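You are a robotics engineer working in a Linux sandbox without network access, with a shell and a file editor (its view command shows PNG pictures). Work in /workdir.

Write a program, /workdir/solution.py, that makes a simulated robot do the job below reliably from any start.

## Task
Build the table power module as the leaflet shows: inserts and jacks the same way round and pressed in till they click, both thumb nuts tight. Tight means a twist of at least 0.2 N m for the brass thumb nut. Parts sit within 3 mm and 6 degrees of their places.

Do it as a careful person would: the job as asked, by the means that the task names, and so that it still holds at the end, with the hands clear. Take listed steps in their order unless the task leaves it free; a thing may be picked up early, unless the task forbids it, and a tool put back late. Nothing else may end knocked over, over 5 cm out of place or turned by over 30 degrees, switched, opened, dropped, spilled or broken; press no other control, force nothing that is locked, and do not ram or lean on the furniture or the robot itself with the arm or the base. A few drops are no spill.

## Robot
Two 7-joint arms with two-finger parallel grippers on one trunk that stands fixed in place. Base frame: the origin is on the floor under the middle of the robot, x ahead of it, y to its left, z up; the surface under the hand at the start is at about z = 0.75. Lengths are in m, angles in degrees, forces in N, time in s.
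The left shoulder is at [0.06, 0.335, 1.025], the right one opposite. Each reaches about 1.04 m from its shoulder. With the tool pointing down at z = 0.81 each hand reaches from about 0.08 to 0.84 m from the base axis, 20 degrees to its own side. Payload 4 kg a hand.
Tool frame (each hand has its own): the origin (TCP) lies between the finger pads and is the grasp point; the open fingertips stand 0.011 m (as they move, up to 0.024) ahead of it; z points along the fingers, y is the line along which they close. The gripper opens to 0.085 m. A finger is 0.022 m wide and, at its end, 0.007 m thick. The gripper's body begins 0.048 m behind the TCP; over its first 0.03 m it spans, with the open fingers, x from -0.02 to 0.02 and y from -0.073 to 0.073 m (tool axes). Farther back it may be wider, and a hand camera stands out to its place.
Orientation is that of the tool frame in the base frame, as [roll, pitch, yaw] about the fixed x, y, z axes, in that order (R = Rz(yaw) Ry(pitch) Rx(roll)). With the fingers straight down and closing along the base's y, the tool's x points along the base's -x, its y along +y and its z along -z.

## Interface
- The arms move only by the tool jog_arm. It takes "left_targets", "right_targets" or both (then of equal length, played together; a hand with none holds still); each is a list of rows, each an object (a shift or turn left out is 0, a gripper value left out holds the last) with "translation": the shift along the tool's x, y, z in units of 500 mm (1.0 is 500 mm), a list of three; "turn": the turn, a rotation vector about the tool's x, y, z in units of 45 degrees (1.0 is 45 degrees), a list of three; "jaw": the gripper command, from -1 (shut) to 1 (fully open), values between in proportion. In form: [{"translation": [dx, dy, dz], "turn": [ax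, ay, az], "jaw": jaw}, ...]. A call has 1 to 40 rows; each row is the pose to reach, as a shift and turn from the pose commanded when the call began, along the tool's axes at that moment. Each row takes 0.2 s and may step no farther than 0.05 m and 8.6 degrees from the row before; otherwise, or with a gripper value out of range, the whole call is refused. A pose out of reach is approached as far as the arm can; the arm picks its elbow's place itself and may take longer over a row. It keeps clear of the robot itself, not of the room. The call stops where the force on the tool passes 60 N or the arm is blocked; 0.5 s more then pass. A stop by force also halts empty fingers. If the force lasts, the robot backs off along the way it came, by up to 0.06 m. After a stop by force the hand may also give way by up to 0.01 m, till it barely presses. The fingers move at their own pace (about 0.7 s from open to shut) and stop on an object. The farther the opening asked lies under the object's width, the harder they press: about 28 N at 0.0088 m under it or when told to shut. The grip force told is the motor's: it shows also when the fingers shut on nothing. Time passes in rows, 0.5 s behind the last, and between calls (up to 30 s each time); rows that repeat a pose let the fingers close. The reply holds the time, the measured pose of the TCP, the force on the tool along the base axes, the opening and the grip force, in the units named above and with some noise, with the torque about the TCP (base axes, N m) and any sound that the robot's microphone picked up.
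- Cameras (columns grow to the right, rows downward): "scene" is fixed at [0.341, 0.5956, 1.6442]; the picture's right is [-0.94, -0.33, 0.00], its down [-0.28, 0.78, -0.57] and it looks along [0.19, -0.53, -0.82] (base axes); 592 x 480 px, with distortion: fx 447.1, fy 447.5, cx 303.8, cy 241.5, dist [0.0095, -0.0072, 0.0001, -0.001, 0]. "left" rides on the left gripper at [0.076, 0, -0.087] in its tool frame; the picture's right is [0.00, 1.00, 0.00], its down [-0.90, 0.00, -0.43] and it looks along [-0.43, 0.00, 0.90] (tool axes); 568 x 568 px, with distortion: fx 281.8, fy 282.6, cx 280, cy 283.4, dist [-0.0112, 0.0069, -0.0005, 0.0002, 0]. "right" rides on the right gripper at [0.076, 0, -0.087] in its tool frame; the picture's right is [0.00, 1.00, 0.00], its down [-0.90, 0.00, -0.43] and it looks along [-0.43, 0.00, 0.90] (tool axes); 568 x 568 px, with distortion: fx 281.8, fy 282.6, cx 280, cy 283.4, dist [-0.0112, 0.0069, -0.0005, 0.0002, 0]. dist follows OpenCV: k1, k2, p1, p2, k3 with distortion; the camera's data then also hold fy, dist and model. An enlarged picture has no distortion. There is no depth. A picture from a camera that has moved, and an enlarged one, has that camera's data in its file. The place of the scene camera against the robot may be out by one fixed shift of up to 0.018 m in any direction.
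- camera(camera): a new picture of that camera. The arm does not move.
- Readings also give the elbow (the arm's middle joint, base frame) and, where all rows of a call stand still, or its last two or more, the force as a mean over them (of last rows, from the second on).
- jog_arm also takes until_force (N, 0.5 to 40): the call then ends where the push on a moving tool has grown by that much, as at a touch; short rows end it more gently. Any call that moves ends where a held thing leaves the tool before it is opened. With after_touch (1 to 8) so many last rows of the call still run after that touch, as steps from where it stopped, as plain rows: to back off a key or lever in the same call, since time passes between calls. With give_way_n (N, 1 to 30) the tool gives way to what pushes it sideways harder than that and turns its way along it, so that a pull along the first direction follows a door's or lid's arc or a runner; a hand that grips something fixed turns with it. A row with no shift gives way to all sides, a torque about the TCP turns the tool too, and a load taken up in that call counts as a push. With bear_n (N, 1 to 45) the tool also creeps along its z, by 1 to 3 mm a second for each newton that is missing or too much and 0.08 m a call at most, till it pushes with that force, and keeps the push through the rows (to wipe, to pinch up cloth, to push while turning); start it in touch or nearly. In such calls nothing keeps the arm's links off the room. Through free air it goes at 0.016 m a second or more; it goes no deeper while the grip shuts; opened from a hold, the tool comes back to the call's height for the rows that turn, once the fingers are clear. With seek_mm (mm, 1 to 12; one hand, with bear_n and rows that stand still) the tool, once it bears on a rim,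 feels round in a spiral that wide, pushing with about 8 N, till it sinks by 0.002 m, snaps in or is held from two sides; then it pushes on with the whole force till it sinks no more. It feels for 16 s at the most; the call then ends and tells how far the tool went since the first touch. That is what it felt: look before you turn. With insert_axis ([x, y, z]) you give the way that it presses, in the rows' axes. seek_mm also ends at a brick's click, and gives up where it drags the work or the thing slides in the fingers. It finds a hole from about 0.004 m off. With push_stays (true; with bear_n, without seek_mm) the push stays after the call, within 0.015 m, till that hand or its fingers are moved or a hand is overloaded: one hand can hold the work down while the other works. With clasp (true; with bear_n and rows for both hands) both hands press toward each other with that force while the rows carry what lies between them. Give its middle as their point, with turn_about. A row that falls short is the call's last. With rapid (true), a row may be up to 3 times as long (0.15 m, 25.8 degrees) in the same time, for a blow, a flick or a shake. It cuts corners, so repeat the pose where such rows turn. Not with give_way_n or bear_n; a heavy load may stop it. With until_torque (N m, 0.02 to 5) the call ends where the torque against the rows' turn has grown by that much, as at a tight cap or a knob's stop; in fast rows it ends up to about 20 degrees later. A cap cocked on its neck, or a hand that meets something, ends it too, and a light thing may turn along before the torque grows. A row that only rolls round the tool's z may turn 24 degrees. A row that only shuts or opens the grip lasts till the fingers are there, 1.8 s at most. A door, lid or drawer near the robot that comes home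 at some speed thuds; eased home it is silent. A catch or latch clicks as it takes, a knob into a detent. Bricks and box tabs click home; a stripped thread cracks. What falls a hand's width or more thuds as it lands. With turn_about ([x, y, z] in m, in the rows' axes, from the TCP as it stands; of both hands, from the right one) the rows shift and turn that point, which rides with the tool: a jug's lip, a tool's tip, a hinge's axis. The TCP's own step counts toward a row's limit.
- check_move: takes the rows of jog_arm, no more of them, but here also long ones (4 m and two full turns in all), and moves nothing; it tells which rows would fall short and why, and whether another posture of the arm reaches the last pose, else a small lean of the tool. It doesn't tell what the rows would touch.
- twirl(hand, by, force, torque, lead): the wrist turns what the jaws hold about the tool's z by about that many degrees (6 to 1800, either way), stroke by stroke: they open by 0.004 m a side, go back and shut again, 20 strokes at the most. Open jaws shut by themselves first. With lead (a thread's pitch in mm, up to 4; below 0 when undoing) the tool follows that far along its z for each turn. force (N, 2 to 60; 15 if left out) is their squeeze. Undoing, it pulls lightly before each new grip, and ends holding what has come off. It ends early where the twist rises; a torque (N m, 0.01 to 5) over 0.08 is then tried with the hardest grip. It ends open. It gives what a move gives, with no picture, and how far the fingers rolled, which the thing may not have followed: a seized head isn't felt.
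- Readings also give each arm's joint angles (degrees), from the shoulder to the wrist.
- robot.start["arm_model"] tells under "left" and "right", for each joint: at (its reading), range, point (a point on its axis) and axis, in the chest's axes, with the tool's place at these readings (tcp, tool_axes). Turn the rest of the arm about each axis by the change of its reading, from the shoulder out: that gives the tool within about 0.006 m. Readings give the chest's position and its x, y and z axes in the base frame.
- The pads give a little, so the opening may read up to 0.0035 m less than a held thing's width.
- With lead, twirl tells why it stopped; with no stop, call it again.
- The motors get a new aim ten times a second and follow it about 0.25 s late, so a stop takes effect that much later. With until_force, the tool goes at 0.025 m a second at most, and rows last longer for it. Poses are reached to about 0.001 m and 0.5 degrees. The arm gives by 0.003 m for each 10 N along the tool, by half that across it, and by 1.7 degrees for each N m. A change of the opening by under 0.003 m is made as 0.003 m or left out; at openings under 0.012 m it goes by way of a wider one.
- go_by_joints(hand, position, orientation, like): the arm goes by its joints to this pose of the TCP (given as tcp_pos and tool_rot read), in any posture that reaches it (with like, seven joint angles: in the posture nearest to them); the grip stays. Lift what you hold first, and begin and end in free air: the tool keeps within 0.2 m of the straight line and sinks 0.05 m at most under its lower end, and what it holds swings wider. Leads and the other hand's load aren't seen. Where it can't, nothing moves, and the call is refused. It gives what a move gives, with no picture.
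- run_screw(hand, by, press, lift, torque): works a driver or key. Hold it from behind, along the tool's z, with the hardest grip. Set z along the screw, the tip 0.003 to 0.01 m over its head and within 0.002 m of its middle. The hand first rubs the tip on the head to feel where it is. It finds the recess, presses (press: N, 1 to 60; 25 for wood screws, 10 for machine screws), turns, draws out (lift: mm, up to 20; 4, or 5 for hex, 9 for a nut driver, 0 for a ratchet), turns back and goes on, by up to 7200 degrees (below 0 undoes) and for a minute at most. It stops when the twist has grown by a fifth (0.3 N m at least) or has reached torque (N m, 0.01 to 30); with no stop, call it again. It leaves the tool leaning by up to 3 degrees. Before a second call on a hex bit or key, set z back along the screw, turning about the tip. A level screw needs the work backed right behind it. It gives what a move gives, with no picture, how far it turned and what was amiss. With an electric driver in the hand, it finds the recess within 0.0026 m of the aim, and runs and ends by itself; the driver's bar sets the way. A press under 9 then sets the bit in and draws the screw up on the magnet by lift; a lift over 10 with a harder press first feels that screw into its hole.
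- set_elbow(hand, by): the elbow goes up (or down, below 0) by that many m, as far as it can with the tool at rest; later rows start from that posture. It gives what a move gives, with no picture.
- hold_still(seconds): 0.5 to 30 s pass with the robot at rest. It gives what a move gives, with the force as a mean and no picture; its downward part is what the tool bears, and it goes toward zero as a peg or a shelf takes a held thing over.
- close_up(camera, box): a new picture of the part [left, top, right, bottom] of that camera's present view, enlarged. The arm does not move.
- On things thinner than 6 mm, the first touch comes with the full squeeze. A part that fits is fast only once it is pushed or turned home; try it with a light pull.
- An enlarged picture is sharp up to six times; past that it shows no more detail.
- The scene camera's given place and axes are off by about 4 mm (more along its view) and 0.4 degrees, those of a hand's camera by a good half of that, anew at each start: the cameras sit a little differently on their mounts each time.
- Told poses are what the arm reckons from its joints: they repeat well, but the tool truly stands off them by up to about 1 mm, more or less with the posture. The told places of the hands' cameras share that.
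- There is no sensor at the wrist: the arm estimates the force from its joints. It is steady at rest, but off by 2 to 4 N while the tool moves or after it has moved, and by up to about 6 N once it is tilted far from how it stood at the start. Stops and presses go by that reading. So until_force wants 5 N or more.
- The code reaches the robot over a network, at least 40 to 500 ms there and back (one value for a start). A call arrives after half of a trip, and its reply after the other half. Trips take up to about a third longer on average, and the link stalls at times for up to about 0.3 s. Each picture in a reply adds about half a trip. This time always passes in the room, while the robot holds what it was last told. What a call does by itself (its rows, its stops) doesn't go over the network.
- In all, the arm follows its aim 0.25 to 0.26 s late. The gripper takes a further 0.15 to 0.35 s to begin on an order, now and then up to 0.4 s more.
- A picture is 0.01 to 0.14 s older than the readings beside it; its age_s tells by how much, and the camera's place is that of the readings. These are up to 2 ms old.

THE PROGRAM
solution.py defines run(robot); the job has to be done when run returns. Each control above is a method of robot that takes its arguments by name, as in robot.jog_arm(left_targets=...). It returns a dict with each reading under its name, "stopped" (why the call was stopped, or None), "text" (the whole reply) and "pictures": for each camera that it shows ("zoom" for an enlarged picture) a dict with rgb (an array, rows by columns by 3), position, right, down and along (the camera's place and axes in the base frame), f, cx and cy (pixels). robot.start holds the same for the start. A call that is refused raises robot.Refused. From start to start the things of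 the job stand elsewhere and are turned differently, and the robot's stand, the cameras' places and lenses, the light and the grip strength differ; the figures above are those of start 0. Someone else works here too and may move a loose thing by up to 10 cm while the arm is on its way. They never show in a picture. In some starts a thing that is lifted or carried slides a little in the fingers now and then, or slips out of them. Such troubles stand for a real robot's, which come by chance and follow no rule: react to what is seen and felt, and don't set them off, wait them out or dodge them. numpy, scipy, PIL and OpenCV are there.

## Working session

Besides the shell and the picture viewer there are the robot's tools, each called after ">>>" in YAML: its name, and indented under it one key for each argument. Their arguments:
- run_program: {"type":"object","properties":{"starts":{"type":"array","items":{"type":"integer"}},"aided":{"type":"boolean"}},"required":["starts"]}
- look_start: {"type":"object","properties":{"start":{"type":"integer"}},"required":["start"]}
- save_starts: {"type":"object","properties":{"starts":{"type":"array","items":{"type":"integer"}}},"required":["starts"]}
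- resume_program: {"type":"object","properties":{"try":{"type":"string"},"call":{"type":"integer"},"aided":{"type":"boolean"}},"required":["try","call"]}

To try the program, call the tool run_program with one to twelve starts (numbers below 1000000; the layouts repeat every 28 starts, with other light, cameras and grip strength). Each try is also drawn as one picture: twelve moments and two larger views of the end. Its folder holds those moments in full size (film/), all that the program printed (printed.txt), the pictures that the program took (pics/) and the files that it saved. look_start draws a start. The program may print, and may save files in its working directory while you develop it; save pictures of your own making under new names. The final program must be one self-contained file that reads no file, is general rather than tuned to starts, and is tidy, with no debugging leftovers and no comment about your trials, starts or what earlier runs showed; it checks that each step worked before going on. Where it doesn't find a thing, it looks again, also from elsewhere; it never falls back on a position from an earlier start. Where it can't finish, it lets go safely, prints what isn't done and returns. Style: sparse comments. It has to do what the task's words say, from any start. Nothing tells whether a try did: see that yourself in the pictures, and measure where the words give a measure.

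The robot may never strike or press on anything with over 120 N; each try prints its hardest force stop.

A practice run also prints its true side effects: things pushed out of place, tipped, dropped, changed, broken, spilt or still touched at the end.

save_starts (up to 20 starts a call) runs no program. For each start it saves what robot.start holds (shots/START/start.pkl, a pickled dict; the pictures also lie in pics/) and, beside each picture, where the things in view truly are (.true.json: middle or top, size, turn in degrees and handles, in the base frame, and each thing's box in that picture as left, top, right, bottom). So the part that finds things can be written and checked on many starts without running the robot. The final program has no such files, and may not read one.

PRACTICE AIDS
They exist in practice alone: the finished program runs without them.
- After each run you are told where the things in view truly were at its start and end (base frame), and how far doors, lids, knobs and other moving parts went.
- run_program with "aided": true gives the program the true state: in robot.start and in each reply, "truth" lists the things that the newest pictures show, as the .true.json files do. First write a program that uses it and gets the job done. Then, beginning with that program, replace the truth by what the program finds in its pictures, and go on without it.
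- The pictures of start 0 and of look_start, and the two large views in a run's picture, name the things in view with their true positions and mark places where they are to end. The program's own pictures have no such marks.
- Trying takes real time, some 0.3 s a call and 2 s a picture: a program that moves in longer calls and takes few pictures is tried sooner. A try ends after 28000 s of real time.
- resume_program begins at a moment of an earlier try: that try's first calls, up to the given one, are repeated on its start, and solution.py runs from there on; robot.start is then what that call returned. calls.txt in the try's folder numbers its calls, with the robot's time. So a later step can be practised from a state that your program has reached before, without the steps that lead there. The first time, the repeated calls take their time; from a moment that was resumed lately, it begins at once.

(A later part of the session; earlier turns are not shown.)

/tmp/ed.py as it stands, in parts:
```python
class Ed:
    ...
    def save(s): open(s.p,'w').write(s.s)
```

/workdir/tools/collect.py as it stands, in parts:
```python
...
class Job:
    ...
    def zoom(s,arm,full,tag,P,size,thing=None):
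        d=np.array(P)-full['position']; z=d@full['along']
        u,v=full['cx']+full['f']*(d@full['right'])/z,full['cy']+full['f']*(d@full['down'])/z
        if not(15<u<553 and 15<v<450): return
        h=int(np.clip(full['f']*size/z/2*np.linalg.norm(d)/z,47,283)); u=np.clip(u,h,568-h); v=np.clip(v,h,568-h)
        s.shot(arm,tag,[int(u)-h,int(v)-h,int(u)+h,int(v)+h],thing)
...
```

View /workdir/view/ends.png

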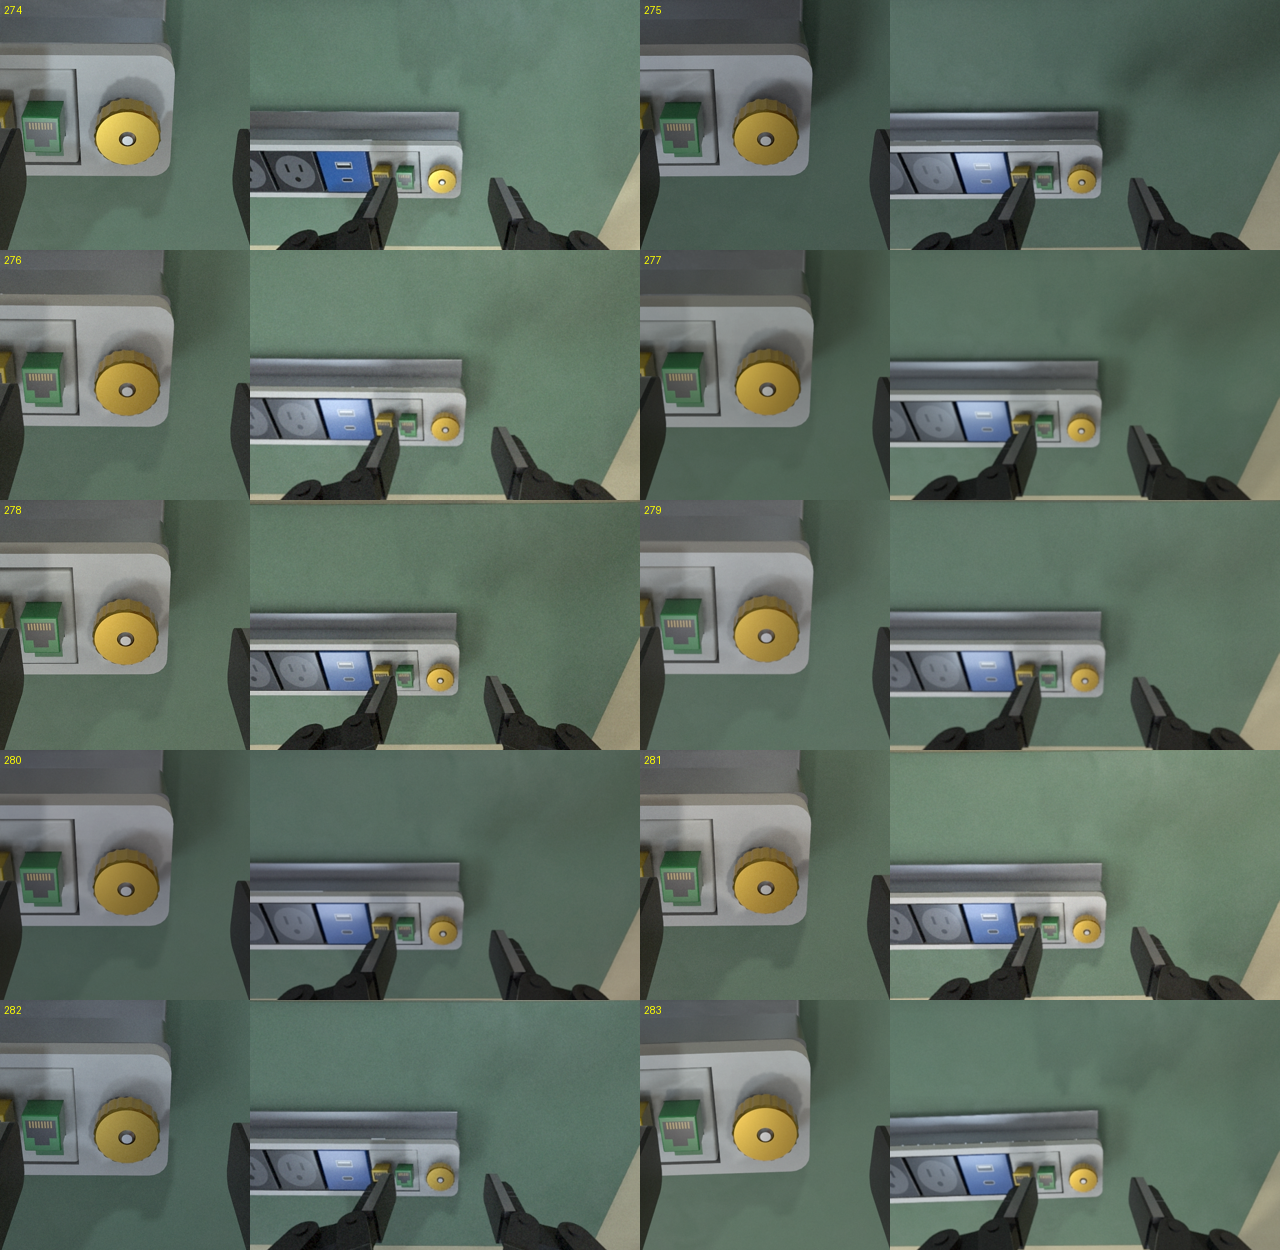

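>>> run_program:
  starts: [284,285,286,287,288,289,290,291,292]

```text
start 284: the program ran to its end; ended at 851 s after 387 calls; force stops 0; side effects: none; picture: runs/033_start284/film.png
truly, at the start (base frame, m): face frame middle [0.492, -0.05, 0.764], turned -90.0 degrees; switch insert middle [0.453, -0.309, 0.777], turned -101.0 degrees; socket insert middle [0.696, -0.052, 0.777], turned 10.0 degrees; socket insert middle [0.668, 0.338, 0.777], turned 6.0 degrees; socket insert middle [0.463, 0.264, 0.777], turned 140.0 degrees; charger insert middle [0.582, 0.295, 0.777], turned -170.0 degrees; data insert middle [0.552, -0.362, 0.777], turned -56.0 degrees; yellow data jack middle [0.692, -0.45, 0.765], turned -88.0 degrees; green data jack middle [0.431, -0.143, 0.762], turned -180.0 degrees; brass thumb nut middle [0.516, 0.17, 0.765], turned -124.0 degrees; brass thumb nut middle [0.692, -0.379, 0.765], turned 156.0 degrees; power module channel middle [0.607, -0.041, 0.791], turned -90.0 degrees; wireless charging pad middle [0.61, -0.675, 0.755], turned -90.0 degrees; green work board middle [0.597, -0.05, 0.754], turned -90.0 degrees
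truly, at the end (base frame, m): face frame middle [0.608, -0.049, 0.802], turned -91.0 degrees; switch insert middle [0.609, 0.071, 0.789], turned -91.0 degrees; socket insert middle [0.607, -0.073, 0.789], turned -91.0 degrees; socket insert middle [0.608, 0.023, 0.789], turned -91.0 degrees; socket insert middle [0.608, -0.025, 0.789], turned -91.0 degrees; charger insert middle [0.607, -0.121, 0.789], turned -91.0 degrees; data insert middle [0.606, -0.169, 0.789], turned -91.0 degrees; yellow data jack middle [0.606, -0.159, 0.806], turned -90.0 degrees; green data jack middle [0.606, -0.18, 0.806], turned -90.0 degrees; brass thumb nut middle [0.609, 0.115, 0.815], turned -158.0 degrees; brass thumb nut middle [0.606, -0.213, 0.815], turned 159.0 degrees; power module channel middle [0.608, -0.04, 0.791], turned -91.0 degrees; green work board middle [0.598, -0.05, 0.754], turned -90.0 degrees; power module leaflet middle [0.857, -0.05, 0.883], turned -90.0 degrees
Trying again: the left arm was stopped: stopped in row 5 (left hand): the held thing left the tool; the commanded pose is now the measured one
While freeing the left hand: the socket insert slipped out
The module is built.

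start 285: the program ran to its end; ended at 855 s after 381 calls; force stops 0; side effects: none; picture: runs/033_start285/film.png
truly, at the start (base frame, m): face frame middle [0.491, 0.182, 0.764], turned -102.0 degrees; switch insert middle [0.81, -0.118, 0.776], turned 133.0 degrees; socket insert middle [0.765, 0.385, 0.777], turned 115.0 degrees; socket insert middle [0.761, 0.193, 0.777], turned 51.0 degrees; socket insert middle [0.578, 0.56, 0.775], turned -151.0 degrees; charger insert middle [0.496, 0.483, 0.777], turned -56.0 degrees; data insert middle [0.533, -0.063, 0.777], turned -18.0 degrees; yellow data jack middle [0.555, -0.247, 0.765], turned -81.0 degrees; green data jack middle [0.483, -0.097, 0.763], turned -180.0 degrees; brass thumb nut middle [0.789, 0.503, 0.765], turned 74.0 degrees; brass thumb nut middle [0.623, -0.24, 0.765], turned 151.0 degrees; power module channel middle [0.657, 0.159, 0.791], turned -90.0 degrees; green work board middle [0.647, 0.15, 0.754], turned -90.0 degrees
truly, at the end (base frame, m): face frame middle [0.659, 0.15, 0.802], turned -90.0 degrees; switch insert middle [0.659, 0.27, 0.789], turned -90.0 degrees; socket insert middle [0.659, 0.174, 0.789], turned -90.0 degrees; socket insert middle [0.659, 0.126, 0.789], turned -90.0 degrees; socket insert middle [0.659, 0.222, 0.789], turned -90.0 degrees; charger insert middle [0.658, 0.078, 0.789], turned -90.0 degrees; data insert middle [0.658, 0.03, 0.789], turned -90.0 degrees; yellow data jack middle [0.658, 0.04, 0.806], turned -90.0 degrees; green data jack middle [0.658, 0.019, 0.806], turned -90.0 degrees; brass thumb nut middle [0.659, 0.314, 0.815], turned 31.0 degrees; brass thumb nut middle [0.658, -0.014, 0.815], turned 158.0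 degrees; power module channel middle [0.659, 0.159, 0.791], turned -90.0 degrees; green work board middle [0.648, 0.15, 0.754], turned -90.0 degrees
The module is built.

start 286: the program ran to its end; ended at 875 s after 383 calls; force stops 0; side effects: none; picture: runs/033_start286/film.png
truly, at the start (base frame, m): face frame middle [0.466, 0.082, 0.764], turned -87.0 degrees; switch insert middle [0.601, -0.197, 0.777], turned 177.0 degrees; socket insert middle [0.709, 0.334, 0.777], turned -161.0 degrees; socket insert middle [0.538, 0.419, 0.777], turned -149.0 degrees; socket insert middle [0.701, 0.233, 0.777], turned -84.0 degrees; charger insert middle [0.576, 0.326, 0.777], turned 12.0 degrees; data insert middle [0.449, -0.156, 0.777], turned 88.0 degrees; yellow data jack middle [0.527, -0.173, 0.765], turned -173.0 degrees; green data jack middle [0.499, -0.281, 0.765], turned -163.0 degrees; brass thumb nut middle [0.459, 0.334, 0.765], turned 18.0 degrees; brass thumb nut middle [0.5, -0.229, 0.765], turned -54.0 degrees; power module channel middle [0.607, 0.059, 0.791], turned -90.0 degrees; green work board middle [0.597, 0.05, 0.754], turned -90.0 degrees; power module leaflet middle [0.857, 0.05, 0.883], turned -90.0 degrees
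truly, at the end (base frame, m): face frame middle [0.606, 0.05, 0.802], turned -90.0 degrees; switch insert middle [0.607, 0.17, 0.789], turned -90.0 degrees; socket insert middle [0.607, 0.026, 0.789], turned -90.0 degrees; socket insert middle [0.607, 0.122, 0.789], turned -90.0 degrees; socket insert middle [0.607, 0.074, 0.789], turned -90.0 degrees; charger insert middle [0.607, -0.022, 0.789], turned -90.0 degrees; data insert middle [0.607, -0.07, 0.789], turned -90.0 degrees; yellow data jack middle [0.607, -0.06, 0.806], turned -90.0 degrees; green data jack middle [0.607, -0.081, 0.806], turned -90.0 degrees; brass thumb nut middle [0.607, 0.214, 0.815], turned -8.0 degrees; brass thumb nut middle [0.607, -0.114, 0.815], turned -49.0 degrees; power module channel middle [0.607, 0.059, 0.791], turned -90.0 degrees; green work board middle [0.597, 0.05, 0.754], turned -90.0 degrees; power module leaflet middle [0.857, 0.05, 0.883], turned -90.0 degrees
The module is built.

start 287: the program ran to its end; ended at 952 s after 416 calls; force stops 0; side effects: none; picture: runs/033_start287/film.png
truly, at the start (base frame, m): face frame middle [0.492, -0.05, 0.764], turned -90.0 degrees; switch insert middle [0.761, -0.306, 0.775], turned 27.0 degrees; socket insert middle [0.697, 0.079, 0.777], turned 110.0 degrees; socket insert middle [0.632, 0.329, 0.777], turned -141.0 degrees; socket insert middle [0.471, 0.284, 0.777], turned -131.0 degrees; charger insert middle [0.766, 0.227, 0.774], turned 111.0 degrees; data insert middle [0.626, -0.343, 0.777], turned 81.0 degrees; yellow data jack middle [0.725, -0.147, 0.765], turned -170.0 degrees; green data jack middle [0.523, -0.269, 0.765], turned 109.0 degrees; brass thumb nut middle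 [0.497, 0.358, 0.761], turned -68.0 degrees; brass thumb nut middle [0.584, -0.266, 0.765], turned 16.0 degrees; power module channel middle [0.607, -0.041, 0.791], turned -90.0 degrees; green work board middle [0.597, -0.05, 0.754], turned -90.0 degrees; wireless charging pad middle [0.61, -0.675, 0.755], turned -90.0 degrees
truly, at the end (base frame, m): face frame middle [0.609, -0.049, 0.802], turned -90.0 degrees; switch insert middle [0.609, 0.071, 0.789], turned -91.0 degrees; socket insert middle [0.608, -0.025, 0.789], turned -90.0 degrees; socket insert middle [0.608, -0.073, 0.789], turned -91.0 degrees; socket insert middle [0.609, 0.023, 0.789], turned -90.0 degrees; charger insert middle [0.608, -0.121, 0.789], turned -90.0 degrees; data insert middle [0.608, -0.169, 0.789], turned -91.0 degrees; yellow data jack middle [0.608, -0.159, 0.806], turned -90.0 degrees; green data jack middle [0.607, -0.18, 0.806], turned -91.0 degrees; brass thumb nut middle [0.607, -0.213, 0.815], turned 138.0 degrees; brass thumb nut middle [0.609, 0.115, 0.815], turned 17.0 degrees; power module channel middle [0.608, -0.04, 0.791], turned -90.0 degrees; green work board middle [0.598, -0.05, 0.754], turned -90.0 degrees; power module leaflet middle [0.857, -0.05, 0.883], turned -90.0 degrees; tea towel middle [0.696, 0.665, 0.753], its own corners [[0.569, 0.765, 0.751], [0.569, 0.759, 0.753], [0.577, 0.76, 0.754], [0.58, 0.763, 0.757]], 26% lying open
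The module is built.

start 288: the program ran to its end; ended at 815 s after 370 calls; force stops 0; side effects: none; picture: runs/033_start288/film.png
truly, at the start (base frame, m): face frame middle [0.492, 0.1, 0.764], turned -90.0 degrees; switch insert middle [0.715, -0.075, 0.777], turned -31.0 degrees; socket insert middle [0.708, 0.295, 0.777], turned -74.0 degrees; socket insert middle [0.511, 0.495, 0.777], turned -2.0 degrees; socket insert middle [0.707, 0.16, 0.777], turned 94.0 degrees; charger insert middle [0.651, 0.459, 0.777], turned 166.0 degrees; data insert middle [0.446, -0.184, 0.777], turned -40.0 degrees; yellow data jack middle [0.432, -0.012, 0.762], turned 174.0 degrees; green data jack middle [0.436, 0.041, 0.763], turned 180.0 degrees; brass thumb nut middle [0.483, 0.378, 0.765], turned 8.0 degrees; brass thumb nut middle [0.47, -0.27, 0.765], turned -98.0 degrees; power module channel middle [0.607, 0.109, 0.791], turned -90.0 degrees; green work board middle [0.597, 0.1, 0.754], turned -90.0 degrees; wireless charging pad middle [0.61, -0.525, 0.755], turned -90.0 degrees
truly, at the end (base frame, m): face frame middle [0.607, 0.1, 0.802], turned -90.0 degrees; switch insert middle [0.607, 0.22, 0.789], turned -90.0 degrees; socket insert middle [0.607, 0.172, 0.789], turned -90.0 degrees; socket insert middle [0.607, 0.076, 0.789], turned -90.0 degrees; socket insert middle [0.607, 0.124, 0.789], turned -90.0 degrees; charger insert middle [0.607, 0.028, 0.789], turned -90.0 degrees; data insert middle [0.608, -0.02, 0.789], turned -90.0 degrees; yellow data jack middle [0.608, -0.009, 0.806], turned -90.0 degrees; green data jack middle [0.608, -0.03, 0.806], turned -90.0 degrees; brass thumb nut middle [0.607, 0.264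, 0.815], turned -22.0 degrees; brass thumb nut middle [0.608, -0.064, 0.815], turned -100.0 degrees; power module channel middle [0.607, 0.109, 0.791], turned -90.0 degrees; green work board middle [0.597, 0.1, 0.754], turned -90.0 degrees; power module leaflet middle [0.857, 0.1, 0.883], turned -90.0 degrees
The module is built.

start 289: the program ran to its end; ended at 871 s after 387 calls; force stops 0; side effects: none; picture: runs/033_start289/film.png
truly, at the start (base frame, m): face frame middle [0.492, 0.1, 0.764], turned -90.0 degrees; switch insert middle [0.561, -0.299, 0.777], turned 177.0 degrees; socket insert middle [0.461, 0.417, 0.777], turned -81.0 degrees; socket insert middle [0.559, 0.495, 0.777], turned 180.0 degrees; socket insert middle [0.616, 0.35, 0.777], turned -11.0 degrees; charger insert middle [0.763, 0.41, 0.775], turned 9.0 degrees; data insert middle [0.435, -0.201, 0.776], turned -27.0 degrees; yellow data jack middle [0.679, -0.267, 0.765], turned 79.0 degrees; green data jack middle [0.677, -0.214, 0.765], turned -99.0 degrees; brass thumb nut middle [0.716, 0.129, 0.765], turned 150.0 degrees; brass thumb nut middle [0.622, -0.187, 0.765], turned -176.0 degrees; power module channel middle [0.607, 0.109, 0.791], turned -90.0 degrees; green work board middle [0.597, 0.1, 0.754], turned -90.0 degrees
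truly, at the end (base frame, m): face frame middle [0.605, 0.102, 0.802], turned -90.0 degrees; switch insert middle [0.604, 0.222, 0.789], turned -89.0 degrees; socket insert middle [0.605, 0.174, 0.789], turned -90.0 degrees; socket insert middle [0.606, 0.078, 0.789], turned -90.0 degrees; socket insert middle [0.605, 0.126, 0.789], turned -90.0 degrees; charger insert middle [0.606, 0.03, 0.789], turned -90.0 degrees; data insert middle [0.606, -0.018, 0.789], turned -89.0 degrees; yellow data jack middle [0.606, -0.007, 0.806], turned -90.0 degrees; green data jack middle [0.606, -0.028, 0.806], turned -90.0 degrees; brass thumb nut middle [0.604, 0.266, 0.815], turned 121.0 degrees; brass thumb nut middle [0.607, -0.062, 0.815], turned -174.0 degrees; power module channel middle [0.605, 0.111, 0.791], turned -90.0 degrees; green work board middle [0.597, 0.1, 0.754], turned -90.0 degrees; power module leaflet middle [0.857, 0.1, 0.883], turned -90.0 degrees
Trying again: the left arm was stopped: stopped in row 16 (left hand): the held thing left the tool; the commanded pose is now the measured one
While freeing the left hand: the charger insert slipped out
The module is built.

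start 290: the program ran to its end; ended at 1009 s after 422 calls; force stops 0; side effects: none; picture: runs/033_start290/film.png
truly, at the start (base frame, m): face frame middle [0.517, -0.083, 0.764], turned -76.0 degrees; switch insert middle [0.696, -0.3, 0.777], turned 130.0 degrees; socket insert middle [0.706, 0.247, 0.777], turned 144.0 degrees; socket insert middle [0.754, 0.097, 0.777], turned -26.0 degrees; socket insert middle [0.634, 0.344, 0.777], turned -178.0 degrees; charger insert middle [0.482, 0.262, 0.775], turned -119.0 degrees; data insert middle [0.791, -0.301, 0.777], turned -169.0 degrees; yellow data jack middle [0.754, -0.354, 0.765], turned -143.0 degrees; green data jack middle [0.729, -0.242, 0.765], turned -137.0 degrees; brass thumb nut middle [0.789, 0.208, 0.765], turned -178.0 degrees; brass thumb nut middle [0.62, -0.381, 0.765], turned -18.0 degrees; power module channel middle [0.657, -0.041, 0.791], turned -90.0 degrees; green work board middle [0.647, -0.05, 0.754], turned -90.0 degrees
truly, at the end (base frame, m): face frame middle [0.659, -0.049, 0.802], turned -90.0 degrees; switch insert middle [0.658, 0.071, 0.789], turned -90.0 degrees; socket insert middle [0.658, -0.025, 0.789], turned -90.0 degrees; socket insert middle [0.658, -0.074, 0.789], turned -90.0 degrees; socket insert middle [0.658, 0.023, 0.789], turned -90.0 degrees; charger insert middle [0.659, -0.121, 0.789], turned -90.0 degrees; data insert middle [0.659, -0.169, 0.789], turned -90.0 degrees; yellow data jack middle [0.659, -0.159, 0.806], turned -90.0 degrees; green data jack middle [0.659, -0.18, 0.806], turned -89.0 degrees; brass thumb nut middle [0.658, 0.115, 0.815], turned 158.0 degrees; brass thumb nut middle [0.659, -0.213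, 0.815], turned -26.0 degrees; power module channel middle [0.659, -0.04, 0.791], turned -90.0 degrees; green work board middle [0.648, -0.05, 0.754], turned -90.0 degrees
The module is built.

start 291: the program ran to its end; ended at 929 s after 398 calls; force stops 0; side effects: none; picture: runs/033_start291/film.png
truly, at the start (base frame, m): face frame middle [0.484, 0.081, 0.764], turned 80.0 degrees; switch insert middle [0.731, -0.32, 0.777], turned 163.0 degrees; socket insert middle [0.677, 0.305, 0.777], turned -90.0 degrees; socket insert middle [0.708, 0.217, 0.777], turned -139.0 degrees; socket insert middle [0.717, 0.395, 0.777], turned 160.0 degrees; charger insert middle [0.745, 0.307, 0.777], turned 138.0 degrees; data insert middle [0.647, -0.344, 0.777], turned 71.0 degrees; yellow data jack middle [0.58, -0.31, 0.765], turned -20.0 degrees; green data jack middle [0.459, -0.249, 0.765], turned 25.0 degrees; brass thumb nut middle [0.526, 0.43, 0.765], turned -156.0 degrees; brass thumb nut middle [0.468, -0.169, 0.765], turned -136.0 degrees; power module channel middle [0.607, 0.059, 0.791], turned -90.0 degrees; green work board middle [0.597, 0.05, 0.754], turned -90.0 degrees
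truly, at the end (base frame, m): face frame middle [0.605, 0.05, 0.802], turned 90.0 degrees; switch insert middle [0.607, 0.17, 0.789], turned -91.0 degrees; socket insert middle [0.606, 0.026, 0.789], turned -90.0 degrees; socket insert middle [0.606, 0.122, 0.789], turned -90.0 degrees; socket insert middle [0.606, 0.074, 0.789], turned -90.0 degrees; charger insert middle [0.606, -0.022, 0.789], turned -90.0 degrees; data insert middle [0.606, -0.07, 0.789], turned -90.0 degrees; yellow data jack middle [0.606, -0.06, 0.806], turned -90.0 degrees; green data jack middle [0.605, -0.081, 0.806], turned -90.0 degrees; brass thumb nut middle [0.605, -0.114, 0.815], turned 117.0 degrees; brass thumb nut middle [0.607, 0.214, 0.815], turned -129.0 degrees; power module channel middle [0.606, 0.059, 0.791], turned -90.0 degrees; green work board middle [0.597, 0.05, 0.754], turned -90.0 degrees; power module leaflet middle [0.857, 0.05, 0.883], turned -90.0 degrees
The module is built.

start 292: the program ran to its end; ended at 984 s after 406 calls; force stops 0; side effects: none; picture: runs/033_start292/film.png
truly, at the start (base frame, m): face frame middle [0.542, 0.1, 0.764], turned -90.0 degrees; switch insert middle [0.592, -0.313, 0.775], turned -27.0 degrees; socket insert middle [0.647, 0.34, 0.777], turned -10.0 degrees; socket insert middle [0.525, 0.475, 0.777], turned -91.0 degrees; socket insert middle [0.592, 0.412, 0.777], turned -26.0 degrees; charger insert middle [0.503, 0.397, 0.777], turned 99.0 degrees; data insert middle [0.542, -0.143, 0.777], turned -108.0 degrees; yellow data jack middle [0.52, -0.268, 0.765], turned 116.0 degrees; green data jack middle [0.671, -0.135, 0.765], turned -88.0 degrees; brass thumb nut middle [0.782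, 0.192, 0.765], turned 0.0 degrees; brass thumb nut middle [0.717, -0.294, 0.765], turned -46.0 degrees; power module channel middle [0.657, 0.109, 0.791], turned -90.0 degrees; green work board middle [0.647, 0.1, 0.754], turned -90.0 degrees
truly, at the end (base frame, m): face frame middle [0.656, 0.1, 0.802], turned -90.0 degrees; switch insert middle [0.657, 0.22, 0.789], turned -90.0 degrees; socket insert middle [0.657, 0.124, 0.789], turned -90.0 degrees; socket insert middle [0.657, 0.172, 0.789], turned -90.0 degrees; socket insert middle [0.657, 0.076, 0.789], turned -90.0 degrees; charger insert middle [0.657, 0.028, 0.789], turned -90.0 degrees; data insert middle [0.657, -0.02, 0.789], turned -90.0 degrees; yellow data jack middle [0.657, -0.01, 0.806], turned -90.0 degrees; green data jack middle [0.657, -0.031, 0.806], turned -90.0 degrees; brass thumb nut middle [0.657, 0.264, 0.815], turned -36.0 degrees; brass thumb nut middle [0.657, -0.064, 0.815], turned -44.0 degrees; power module channel middle [0.657, 0.109, 0.791], turned -90.0 degrees; green work board middle [0.647, 0.1, 0.754], turned -90.0 degrees
Trying again: the right arm was stopped: stopped in row 9 (right hand): the held thing left the tool; the commanded pose is now the measured one
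While freeing the right hand: the thumb nut slipped out
The module is built.
```

>>> run_program:
  starts: [293,294,295,296,297,298,299,300,301]

```text
start 293: the program ran to its end; ended at 808 s after 376 calls; force stops 0; side effects: none; picture: runs/034_start293/film.png
truly, at the start (base frame, m): face frame middle [0.492, -0.05, 0.764], turned -90.0 degrees; switch insert middle [0.457, -0.381, 0.777], turned 59.0 degrees; socket insert middle [0.708, 0.282, 0.777], turned 32.0 degrees; socket insert middle [0.444, 0.301, 0.777], turned 112.0 degrees; socket insert middle [0.479, 0.206, 0.777], turned -173.0 degrees; charger insert middle [0.563, 0.267, 0.777], turned 76.0 degrees; data insert middle [0.697, -0.135, 0.777], turned 89.0 degrees; yellow data jack middle [0.461, -0.258, 0.765], turned -42.0 degrees; green data jack middle [0.542, -0.275, 0.765], turned 1.0 degrees; brass thumb nut middle [0.698, 0.032, 0.765], turned 38.0 degrees; brass thumb nut middle [0.737, -0.295, 0.765], turned 178.0 degrees; power module channel middle [0.607, -0.041, 0.791], turned -90.0 degrees; green work board middle [0.597, -0.05, 0.754], turned -90.0 degrees; power module leaflet middle [0.857, -0.05, 0.883], turned -90.0 degrees
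truly, at the end (base frame, m): face frame middle [0.606, -0.05, 0.802], turned -90.0 degrees; switch insert middle [0.606, 0.07, 0.789], turned -90.0 degrees; socket insert middle [0.606, -0.026, 0.789], turned -90.0 degrees; socket insert middle [0.606, -0.074, 0.789], turned -90.0 degrees; socket insert middle [0.606, 0.022, 0.789], turned -90.0 degrees; charger insert middle [0.606, -0.122, 0.789], turned -90.0 degrees; data insert middle [0.606, -0.17, 0.789], turned -90.0 degrees; yellow data jack middle [0.606, -0.159, 0.806], turned -91.0 degrees; green data jack middle [0.606, -0.18, 0.806], turned -90.0 degrees; brass thumb nut middle [0.606, 0.114, 0.815], turned 14.0 degrees; brass thumb nut middle [0.606, -0.214, 0.815], turned -176.0 degrees; power module channel middle [0.606, -0.041, 0.791], turned -90.0 degrees; green work board middle [0.597, -0.05, 0.754], turned -90.0 degrees; power module leaflet middle [0.857, -0.05, 0.883], turned -90.0 degrees; tea towel middle [0.696, 0.665, 0.753], its own corners [[0.57, 0.765, 0.751], [0.569, 0.759, 0.753], [0.577, 0.76, 0.754], [0.58, 0.763, 0.757]], 26% lying open
The module is built.

start 294: the program ran to its end; ended at 968 s after 410 calls; force stops 0; side effects: none; picture: runs/034_start294/film.png
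truly, at the start (base frame, m): face frame middle [0.542, 0.0, 0.764], turned -90.0 degrees; switch insert middle [0.606, -0.32, 0.777], turned -29.0 degrees; socket insert middle [0.493, 0.241, 0.777], turned -92.0 degrees; socket insert middle [0.765, 0.354, 0.777], turned -36.0 degrees; socket insert middle [0.615, 0.269, 0.777], turned 148.0 degrees; charger insert middle [0.532, 0.36, 0.777], turned -44.0 degrees; data insert middle [0.696, -0.243, 0.777], turned 79.0 degrees; yellow data jack middle [0.746, 0.014, 0.765], turned 66.0 degrees; green data jack middle [0.676, -0.419, 0.758], turned -90.0 degrees; brass thumb nut middle [0.622, 0.414, 0.763], turned 174.0 degrees; brass thumb nut middle [0.78, -0.145, 0.765], turned 58.0 degrees; power module channel middle [0.657, 0.009, 0.791], turned -90.0 degrees; green work board middle [0.647, 0.0, 0.754], turned -90.0 degrees
truly, at the end (base frame, m): face frame middle [0.657, 0.0, 0.802], turned -90.0 degrees; switch insert middle [0.657, 0.12, 0.789], turned -90.0 degrees; socket insert middle [0.657, 0.072, 0.789], turned -90.0 degrees; socket insert middle [0.657, -0.024, 0.789], turned -90.0 degrees; socket insert middle [0.657, 0.024, 0.789], turned -90.0 degrees; charger insert middle [0.657, -0.072, 0.789], turned -90.0 degrees; data insert middle [0.657, -0.12, 0.789], turned -90.0 degrees; yellow data jack middle [0.657, -0.109, 0.806], turned -90.0 degrees; green data jack middle [0.657, -0.13, 0.806], turned -90.0 degrees; brass thumb nut middle [0.657, -0.164, 0.815], turned -119.0 degrees; brass thumb nut middle [0.657, 0.164, 0.815], turned 63.0 degrees; power module channel middle [0.657, 0.009, 0.791], turned -90.0 degrees; green work board middle [0.647, 0.0, 0.754], turned -90.0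 degrees; power module leaflet middle [0.907, 0.0, 0.883], turned -90.0 degrees
The module is built.

start 295: the program ran to its end; ended at 920 s after 381 calls; force stops 0; side effects: none; picture: runs/034_start295/film.png
truly, at the start (base frame, m): face frame middle [0.438, 0.032, 0.764], turned -108.0 degrees; switch insert middle [0.562, -0.363, 0.775], turned -17.0 degrees; socket insert middle [0.649, 0.326, 0.777], turned 16.0 degrees; socket insert middle [0.717, 0.181, 0.777], turned 1.0 degrees; socket insert middle [0.457, 0.299, 0.777], turned -43.0 degrees; charger insert middle [0.504, 0.442, 0.777], turned -79.0 degrees; data insert middle [0.715, -0.294, 0.777], turned -2.0 degrees; yellow data jack middle [0.685, -0.191, 0.765], turned 21.0 degrees; green data jack middle [0.608, -0.154, 0.765], turned 179.0 degrees; brass thumb nut middle [0.721, 0.238, 0.765], turned -156.0 degrees; brass thumb nut middle [0.446, -0.201, 0.765], turned 35.0 degrees; power module channel middle [0.607, 0.059, 0.791], turned -90.0 degrees; green work board middle [0.597, 0.05, 0.754], turned -90.0 degrees; power module leaflet middle [0.857, 0.05, 0.883], turned -90.0 degrees
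truly, at the end (base frame, m): face frame middle [0.607, 0.05, 0.802], turned -90.0 degrees; switch insert middle [0.608, 0.17, 0.789], turned -90.0 degrees; socket insert middle [0.608, 0.122, 0.789], turned -90.0 degrees; socket insert middle [0.608, 0.074, 0.789], turned -90.0 degrees; socket insert middle [0.608, 0.026, 0.789], turned -90.0 degrees; charger insert middle [0.608, -0.022, 0.789], turned -90.0 degrees; data insert middle [0.608, -0.07, 0.789], turned -90.0 degrees; yellow data jack middle [0.608, -0.059, 0.806], turned -90.0 degrees; green data jack middle [0.608, -0.08, 0.806], turned -90.0 degrees; brass thumb nut middle [0.608, 0.214, 0.815], turned 178.0 degrees; brass thumb nut middle [0.608, -0.114, 0.815], turned 35.0 degrees; power module channel middle [0.608, 0.059, 0.791], turned -90.0 degrees; green work board middle [0.598, 0.05, 0.754], turned -90.0 degrees; power module leaflet middle [0.857, 0.05, 0.883], turned -90.0 degrees
The module is built.

start 296: the program ran to its end; ended at 891 s after 417 calls; force stops 0; side effects: none; picture: runs/034_start296/film.png
truly, at the start (base frame, m): face frame middle [0.542, 0.05, 0.764], turned -90.0 degrees; switch insert middle [0.652, -0.326, 0.777], turned 130.0 degrees; socket insert middle [0.533, 0.332, 0.777], turned 156.0 degrees; socket insert middle [0.751, 0.133, 0.777], turned -157.0 degrees; socket insert middle [0.517, 0.415, 0.777], turned 176.0 degrees; charger insert middle [0.737, 0.381, 0.777], turned 35.0 degrees; data insert middle [0.608, -0.179, 0.777], turned 114.0 degrees; yellow data jack middle [0.784, -0.012, 0.765], turned 39.0 degrees; green data jack middle [0.585, -0.371, 0.758], turned -94.0 degrees; brass thumb nut middle [0.668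, 0.408, 0.765], turned 163.0 degrees; brass thumb nut middle [0.739, -0.055, 0.765], turned -25.0 degrees; power module channel middle [0.657, 0.059, 0.791], turned -90.0 degrees; green work board middle [0.647, 0.05, 0.754], turned -90.0 degrees
truly, at the end (base frame, m): face frame middle [0.656, 0.05, 0.802], turned -90.0 degrees; switch insert middle [0.657, 0.17, 0.789], turned -91.0 degrees; socket insert middle [0.657, 0.122, 0.789], turned -90.0 degrees; socket insert middle [0.656, 0.026, 0.789], turned -90.0 degrees; socket insert middle [0.657, 0.074, 0.789], turned -90.0 degrees; charger insert middle [0.656, -0.022, 0.789], turned -91.0 degrees; data insert middle [0.656, -0.07, 0.789], turned -90.0 degrees; yellow data jack middle [0.656, -0.059, 0.806], turned -91.0 degrees; green data jack middle [0.655, -0.08, 0.806], turned -91.0 degrees; brass thumb nut middle [0.658, 0.214, 0.815], turned 139.0 degrees; brass thumb nut middle [0.655, -0.114, 0.815], turned -49.0 degrees; power module channel middle [0.656, 0.059, 0.791], turned -90.0 degrees; green work board middle [0.647, 0.05, 0.754], turned -90.0 degrees; power module leaflet middle [0.907, 0.05, 0.883], turned -90.0 degrees
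Trying again: the yellow jack was missed
The module is built.

start 297: the program ran to its end; ended at 1011 s after 417 calls; force stops 0; side effects: none; picture: runs/034_start297/film.png
truly, at the start (base frame, m): face frame middle [0.435, 0.05, 0.763], turned -117.0 degrees; switch insert middle [0.718, -0.043, 0.777], turned 69.0 degrees; socket insert middle [0.706, 0.348, 0.777], turned -11.0 degrees; socket insert middle [0.659, 0.478, 0.777], turned 79.0 degrees; socket insert middle [0.715, 0.222, 0.777], turned 2.0 degrees; charger insert middle [0.733, 0.444, 0.777], turned 149.0 degrees; data insert middle [0.529, -0.177, 0.777], turned 179.0 degrees; yellow data jack middle [0.732, 0.04, 0.765], turned -153.0 degrees; green data jack middle [0.722, -0.27, 0.765], turned -126.0 degrees; brass thumb nut middle [0.601, 0.44, 0.765], turned 94.0 degrees; brass thumb nut middle [0.736, -0.21, 0.765], turned -48.0 degrees; power module channel middle [0.607, 0.109, 0.791], turned -90.0 degrees; green work board middle [0.597, 0.1, 0.754], turned -90.0 degrees
truly, at the end (base frame, m): face frame middle [0.609, 0.1, 0.802], turned -90.0 degrees; switch insert middle [0.609, 0.22, 0.789], turned -90.0 degrees; socket insert middle [0.609, 0.172, 0.789], turned -90.0 degrees; socket insert middle [0.609, 0.076, 0.789], turned -90.0 degrees; socket insert middle [0.609, 0.124, 0.789], turned -90.0 degrees; charger insert middle [0.609, 0.028, 0.789], turned -90.0 degrees; data insert middle [0.609, -0.02, 0.789], turned -90.0 degrees; yellow data jack middle [0.609, -0.01, 0.806], turned -90.0 degrees; green data jack middle [0.609, -0.031, 0.806], turned -90.0 degrees; brass thumb nut middle [0.609, 0.264, 0.815], turned 61.0 degrees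; brass thumb nut middle [0.609, -0.064, 0.815], turned -48.0 degrees; power module channel middle [0.609, 0.109, 0.791], turned -90.0 degrees; green work board middle [0.598, 0.1, 0.754], turned -90.0 degrees; power module leaflet middle [0.857, 0.1, 0.883], turned -90.0 degrees
Trying again: the left arm was stopped: stopped in row 8 (left hand): the held thing left the tool; the commanded pose is now the measured one
While freeing the left hand: the socket insert slipped out
The module is built.

start 298: the program ran to its end; ended at 943 s after 387 calls; force stops 0; side effects: none; picture: runs/034_start298/film.png
truly, at the start (base frame, m): face frame middle [0.492, 0.05, 0.764], turned -90.0 degrees; switch insert middle [0.699, -0.066, 0.777], turned 158.0 degrees; socket insert middle [0.509, 0.319, 0.777], turned 3.0 degrees; socket insert middle [0.664, 0.298, 0.777], turned -37.0 degrees; socket insert middle [0.644, 0.39, 0.777], turned 173.0 degrees; charger insert middle [0.715, 0.382, 0.777], turned 136.0 degrees; data insert middle [0.705, 0.011, 0.777], turned 70.0 degrees; yellow data jack middle [0.513, -0.283, 0.765], turned -39.0 degrees; green data jack middle [0.716, -0.31, 0.765], turned 169.0 degrees; brass thumb nut middle [0.726, 0.457, 0.761], turned -32.0 degrees; brass thumb nut middle [0.525, -0.217, 0.765], turned 35.0 degrees; power module channel middle [0.607, 0.059, 0.791], turned -90.0 degrees; green work board middle [0.597, 0.05, 0.754], turned -90.0 degrees
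truly, at the end (base frame, m): face frame middle [0.606, 0.049, 0.802], turned -90.0 degrees; switch insert middle [0.606, 0.17, 0.789], turned -90.0 degrees; socket insert middle [0.606, 0.122, 0.789], turned -90.0 degrees; socket insert middle [0.606, 0.074, 0.789], turned -90.0 degrees; socket insert middle [0.607, 0.026, 0.789], turned -90.0 degrees; charger insert middle [0.607, -0.022, 0.789], turned -90.0 degrees; data insert middle [0.607, -0.07, 0.789], turned -90.0 degrees; yellow data jack middle [0.607, -0.06, 0.806], turned -90.0 degrees; green data jack middle [0.607, -0.081, 0.806], turned -90.0 degrees; brass thumb nut middle [0.607, -0.114, 0.815], turned -153.0 degrees; brass thumb nut middle [0.606, 0.214, 0.815], turned 42.0 degrees; power module channel middle [0.606, 0.059, 0.791], turned -90.0 degrees; green work board middle [0.597, 0.05, 0.754], turned -90.0 degrees; power module leaflet middle [0.857, 0.05, 0.883], turned -90.0 degrees
The module is built.

start 299: the program ran to its end; ended at 940 s after 434 calls; force stops 0; side effects: none; picture: runs/034_start299/film.png
truly, at the start (base frame, m): face frame middle [0.492, 0.0, 0.764], turned -90.0 degrees; switch insert middle [0.651, -0.238, 0.777], turned -157.0 degrees; socket insert middle [0.709, 0.217, 0.777], turned 33.0 degrees; socket insert middle [0.696, 0.317, 0.777], turned -81.0 degrees; socket insert middle [0.611, 0.319, 0.777], turned -56.0 degrees; charger insert middle [0.525, 0.342, 0.777], turned -177.0 degrees; data insert middle [0.467, -0.299, 0.777], turned -162.0 degrees; yellow data jack middle [0.562, -0.32, 0.765], turned -176.0 degrees; green data jack middle [0.568, -0.411, 0.762], turned -90.0 degrees; brass thumb nut middle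 [0.732, 0.408, 0.762], turned 7.0 degrees; brass thumb nut middle [0.716, -0.302, 0.765], turned -167.0 degrees; power module channel middle [0.607, 0.009, 0.791], turned -90.0 degrees; green work board middle [0.597, 0.0, 0.754], turned -90.0 degrees; power module leaflet middle [0.857, 0.0, 0.883], turned -90.0 degrees
truly, at the end (base frame, m): face frame middle [0.606, 0.0, 0.802], turned 90.0 degrees; switch insert middle [0.607, 0.12, 0.789], turned -90.0 degrees; socket insert middle [0.607, -0.024, 0.789], turned -90.0 degrees; socket insert middle [0.607, 0.072, 0.789], turned -90.0 degrees; socket insert middle [0.607, 0.024, 0.789], turned -90.0 degrees; charger insert middle [0.607, -0.072, 0.789], turned -90.0 degrees; data insert middle [0.607, -0.12, 0.789], turned -90.0 degrees; yellow data jack middle [0.607, -0.109, 0.806], turned -90.0 degrees; green data jack middle [0.607, -0.13, 0.806], turned -90.0 degrees; brass thumb nut middle [0.607, -0.164, 0.815], turned -132.0 degrees; brass thumb nut middle [0.607, 0.164, 0.815], turned -132.0 degrees; power module channel middle [0.607, 0.009, 0.791], turned -90.0 degrees; green work board middle [0.597, 0.0, 0.754], turned -90.0 degrees; power module leaflet middle [0.857, 0.0, 0.883], turned -90.0 degrees; tea towel middle [0.696, 0.715, 0.753], its own corners [[0.57, 0.815, 0.751], [0.569, 0.809, 0.753], [0.577, 0.81, 0.754], [0.58, 0.813, 0.757]], 26% lying open
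Trying again: the left arm was stopped: stopped in row 5 (left hand): the held thing left the tool; the commanded pose is now the measured one
While freeing the left hand: the socket insert slipped out
Trying again: the left arm was stopped: stopped in row 5 (left hand): the held thing left the tool; the commanded pose is now the measured one
While freeing the left hand: the socket insert slipped out
Trying again: the right arm was stopped: stopped in row 7 (right hand): the held thing left the tool; the commanded pose is now the measured one
While freeing the right hand: the face frame slipped out
Trying again: the right arm was stopped: stopped in row 5 (right hand): the held thing left the tool; the commanded pose is now the measured one
While freeing the right hand: the face frame slipped out
The module is built.

start 300: the program ran to its end; ended at 998 s after 388 calls; force stops 0; side effects: none; picture: runs/034_start300/film.png
truly, at the start (base frame, m): face frame middle [0.485, 0.219, 0.763], turned 109.0 degrees; switch insert middle [0.642, -0.202, 0.777], turned -20.0 degrees; socket insert middle [0.757, 0.12, 0.777], turned -65.0 degrees; socket insert middle [0.718, 0.462, 0.774], turned 96.0 degrees; socket insert middle [0.618, 0.359, 0.777], turned -162.0 degrees; charger insert middle [0.603, 0.461, 0.775], turned 112.0 degrees; data insert middle [0.553, -0.118, 0.777], turned 151.0 degrees; yellow data jack middle [0.523, -0.263, 0.765], turned -128.0 degrees; green data jack middle [0.773, -0.034, 0.765], turned -96.0 degrees; brass thumb nut middle [0.711, 0.373, 0.765], turned 125.0 degrees; brass thumb nut middle [0.78, -0.272, 0.765], turned -167.0 degrees; power module channel middle [0.657, 0.059, 0.791], turned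 -90.0 degrees; green work board middle [0.647, 0.05, 0.754], turned -90.0 degrees
truly, at the end (base frame, m): face frame middle [0.658, 0.051, 0.802], turned 90.0 degrees; switch insert middle [0.658, 0.171, 0.789], turned -90.0 degrees; socket insert middle [0.658, 0.027, 0.789], turned -90.0 degrees; socket insert middle [0.658, 0.075, 0.789], turned -90.0 degrees; socket insert middle [0.658, 0.123, 0.789], turned -90.0 degrees; charger insert middle [0.658, -0.021, 0.789], turned -90.0 degrees; data insert middle [0.658, -0.069, 0.789], turned -90.0 degrees; yellow data jack middle [0.658, -0.059, 0.806], turned -90.0 degrees; green data jack middle [0.658, -0.08, 0.806], turned -89.0 degrees; brass thumb nut middle [0.658, 0.215, 0.815], turned 91.0 degrees; brass thumb nut middle [0.658, -0.113, 0.815], turned -173.0 degrees; power module channel middle [0.658, 0.06, 0.791], turned -90.0 degrees; green work board middle [0.648, 0.05, 0.754], turned -90.0 degrees; power module leaflet middle [0.907, 0.05, 0.883], turned -90.0 degrees
The module is built.

start 301: the program ran to its end; ended at 914 s after 429 calls; force stops 0; side effects: none; picture: runs/034_start301/film.png
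truly, at the start (base frame, m): face frame middle [0.542, 0.05, 0.764], turned -90.0 degrees; switch insert middle [0.756, -0.326, 0.777], turned -32.0 degrees; socket insert middle [0.571, 0.379, 0.777], turned -10.0 degrees; socket insert middle [0.531, 0.461, 0.775], turned 30.0 degrees; socket insert middle [0.762, 0.218, 0.777], turned -97.0 degrees; data insert middle [0.812, -0.207, 0.775], turned -10.0 degrees; yellow data jack middle [0.692, -0.309, 0.765], turned -105.0 degrees; green data jack middle [0.702, -0.195, 0.765], turned 71.0 degrees; brass thumb nut middle [0.509, 0.277, 0.765], turned 75.0 degrees; brass thumb nut middle [0.572, -0.19, 0.765], turned -15.0 degrees; power module channel middle [0.657, 0.059, 0.791], turned -90.0 degrees; green work board middle [0.647, 0.05, 0.754], turned -90.0 degrees
truly, at the end (base frame, m): face frame middle [0.658, 0.05, 0.802], turned -90.0 degrees; switch insert middle [0.659, 0.17, 0.789], turned -90.0 degrees; socket insert middle [0.659, 0.122, 0.789], turned -90.0 degrees; socket insert middle [0.658, 0.074, 0.789], turned -90.0 degrees; socket insert middle [0.658, 0.026, 0.789], turned -90.0 degrees; charger insert middle [0.658, -0.022, 0.789], turned -90.0 degrees; data insert middle [0.658, -0.07, 0.789], turned -90.0 degrees; yellow data jack middle [0.658, -0.059, 0.806], turned -91.0 degrees; green data jack middle [0.658, -0.08, 0.806], turned -91.0 degrees; brass thumb nut middle [0.659, 0.214, 0.815], turned 51.0 degrees; brass thumb nut middle [0.658, -0.114, 0.815], turned -13.0 degrees; power module channel middle [0.658, 0.059, 0.791], turned -90.0 degrees; green work board middle [0.648, 0.05, 0.754], turned -90.0 degrees; power module leaflet middle [0.907, 0.05, 0.883], turned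 -90.0 degrees
Trying again: the data insert was missed
The module is built.
```

```bash
cd /workdir && cat > /tmp/ends2.py <<'E'
import sys,glob,os
from PIL import Image, ImageDraw
import numpy as np
ds=sorted(glob.glob('runs/03[34]_start*'))
tiles=[]
for d in ds:
    cam=sorted([f for f in glob.glob(d+'/pics/*.png') if 'zoom' not in f],key=lambda f:int(os.path.basename(f).split('_')[0]))
    t=Image.open(d+'/film.png').convert('RGB').crop((760,660,1160,830))
    t=Image.new('RGB',(420,170))
    im=Image.open(cam[-1]).convert('RGB')
    a=(255*(np.asarray(im)/255)**.75).astype('u1'); im=Image.fromarray(a)
    t.paste(im.crop((0,200,420,370)),(0,0))
    ImageDraw.Draw(t).text((4,4),d[-3:],fill=(255,255,0))
    tiles.append(t)
W=Image.new('RGB',(1260,170*6))
for i,t in enumerate(tiles): W.paste(t,(420*(i%3),170*(i//3)))
W.save('view/ends.png')
# frame inspections: a camera picture followed by two close-ups, taken last before the nuts
W=Image.new('RGB',(1200,600))
for r,d in enumerate(['runs/032_start283','runs/034_start299']):
    calls=[l.split() for l in open(d+'/calls.txt')]
    print(d,[ (int(c[0]),c[1]) for i,c in enumerate(calls[:-3]) if c[3]=='camera' and calls[i+1][3]=='close_up' and calls[i+2][3]=='close_up' and int(c[0])>230])
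    print(sorted(int(os.path.basename(f).split('_')[0]) for f in glob.glob(d+'/pics/*zoom.png'))[-40:])
E
python3 /tmp/ends2.py; for d in runs/03[234]_start*; do echo -n "${d: -3} slips=$(grep -c 'slipped out' $d/printed.txt) missed=$(grep -c 'missed' $d/printed.txt); "; done; echo; grep -il 'thud\|pop' runs/03[234]_start*/*.txt
```

```text
runs/032_start283 [(240, '494.4'), (258, '523.9'), (262, '527.7'), (285, '567.5'), (296, '592.8'), (373, '801.9')]
[138, 148, 155, 156, 171, 183, 191, 192, 203, 217, 224, 225, 234, 241, 245, 256, 260, 274, 280, 281, 299, 300, 303, 304, 316, 319, 328, 329, 333, 339, 340, 348, 390, 394, 411, 416, 422, 423, 430, 472]
runs/034_start299 [(243, '454.4'), (247, '457.9'), (258, '476.8'), (300, '560.5'), (311, '581.2'), (383, '784.4')]
[146, 152, 156, 164, 165, 175, 182, 183, 194, 200, 201, 212, 228, 234, 235, 245, 257, 263, 264, 284, 285, 288, 289, 300, 301, 333, 336, 345, 346, 350, 356, 357, 366, 408, 412, 427, 434, 435, 442, 484]
274 slips=0 missed=0; 275 slips=0 missed=1; 276 slips=0 missed=0; 277 slips=0 missed=1; 278 slips=1 missed=0; 279 slips=2 missed=1; 280 slips=1 missed=0; 281 slips=2 missed=1; 282 slips=0 missed=1; 283 slips=3 missed=0; 284 slips=1 missed=0; 285 slips=0 missed=0; 286 slips=0 missed=0; 287 slips=0 missed=0; 288 slips=0 missed=0; 289 slips=1 missed=0; 290 slips=0 missed=0; 291 slips=0 missed=0; 292 slips=1 missed=0; 293 slips=0 missed=0; 294 slips=0 missed=0; 295 slips=0 missed=0; 296 slips=0 missed=1; 297 slips=1 missed=0; 298 slips=0 missed=0; 299 slips=4 missed=0; 300 slips=0 missed=0; 301 slips=0 missed=1; 
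```

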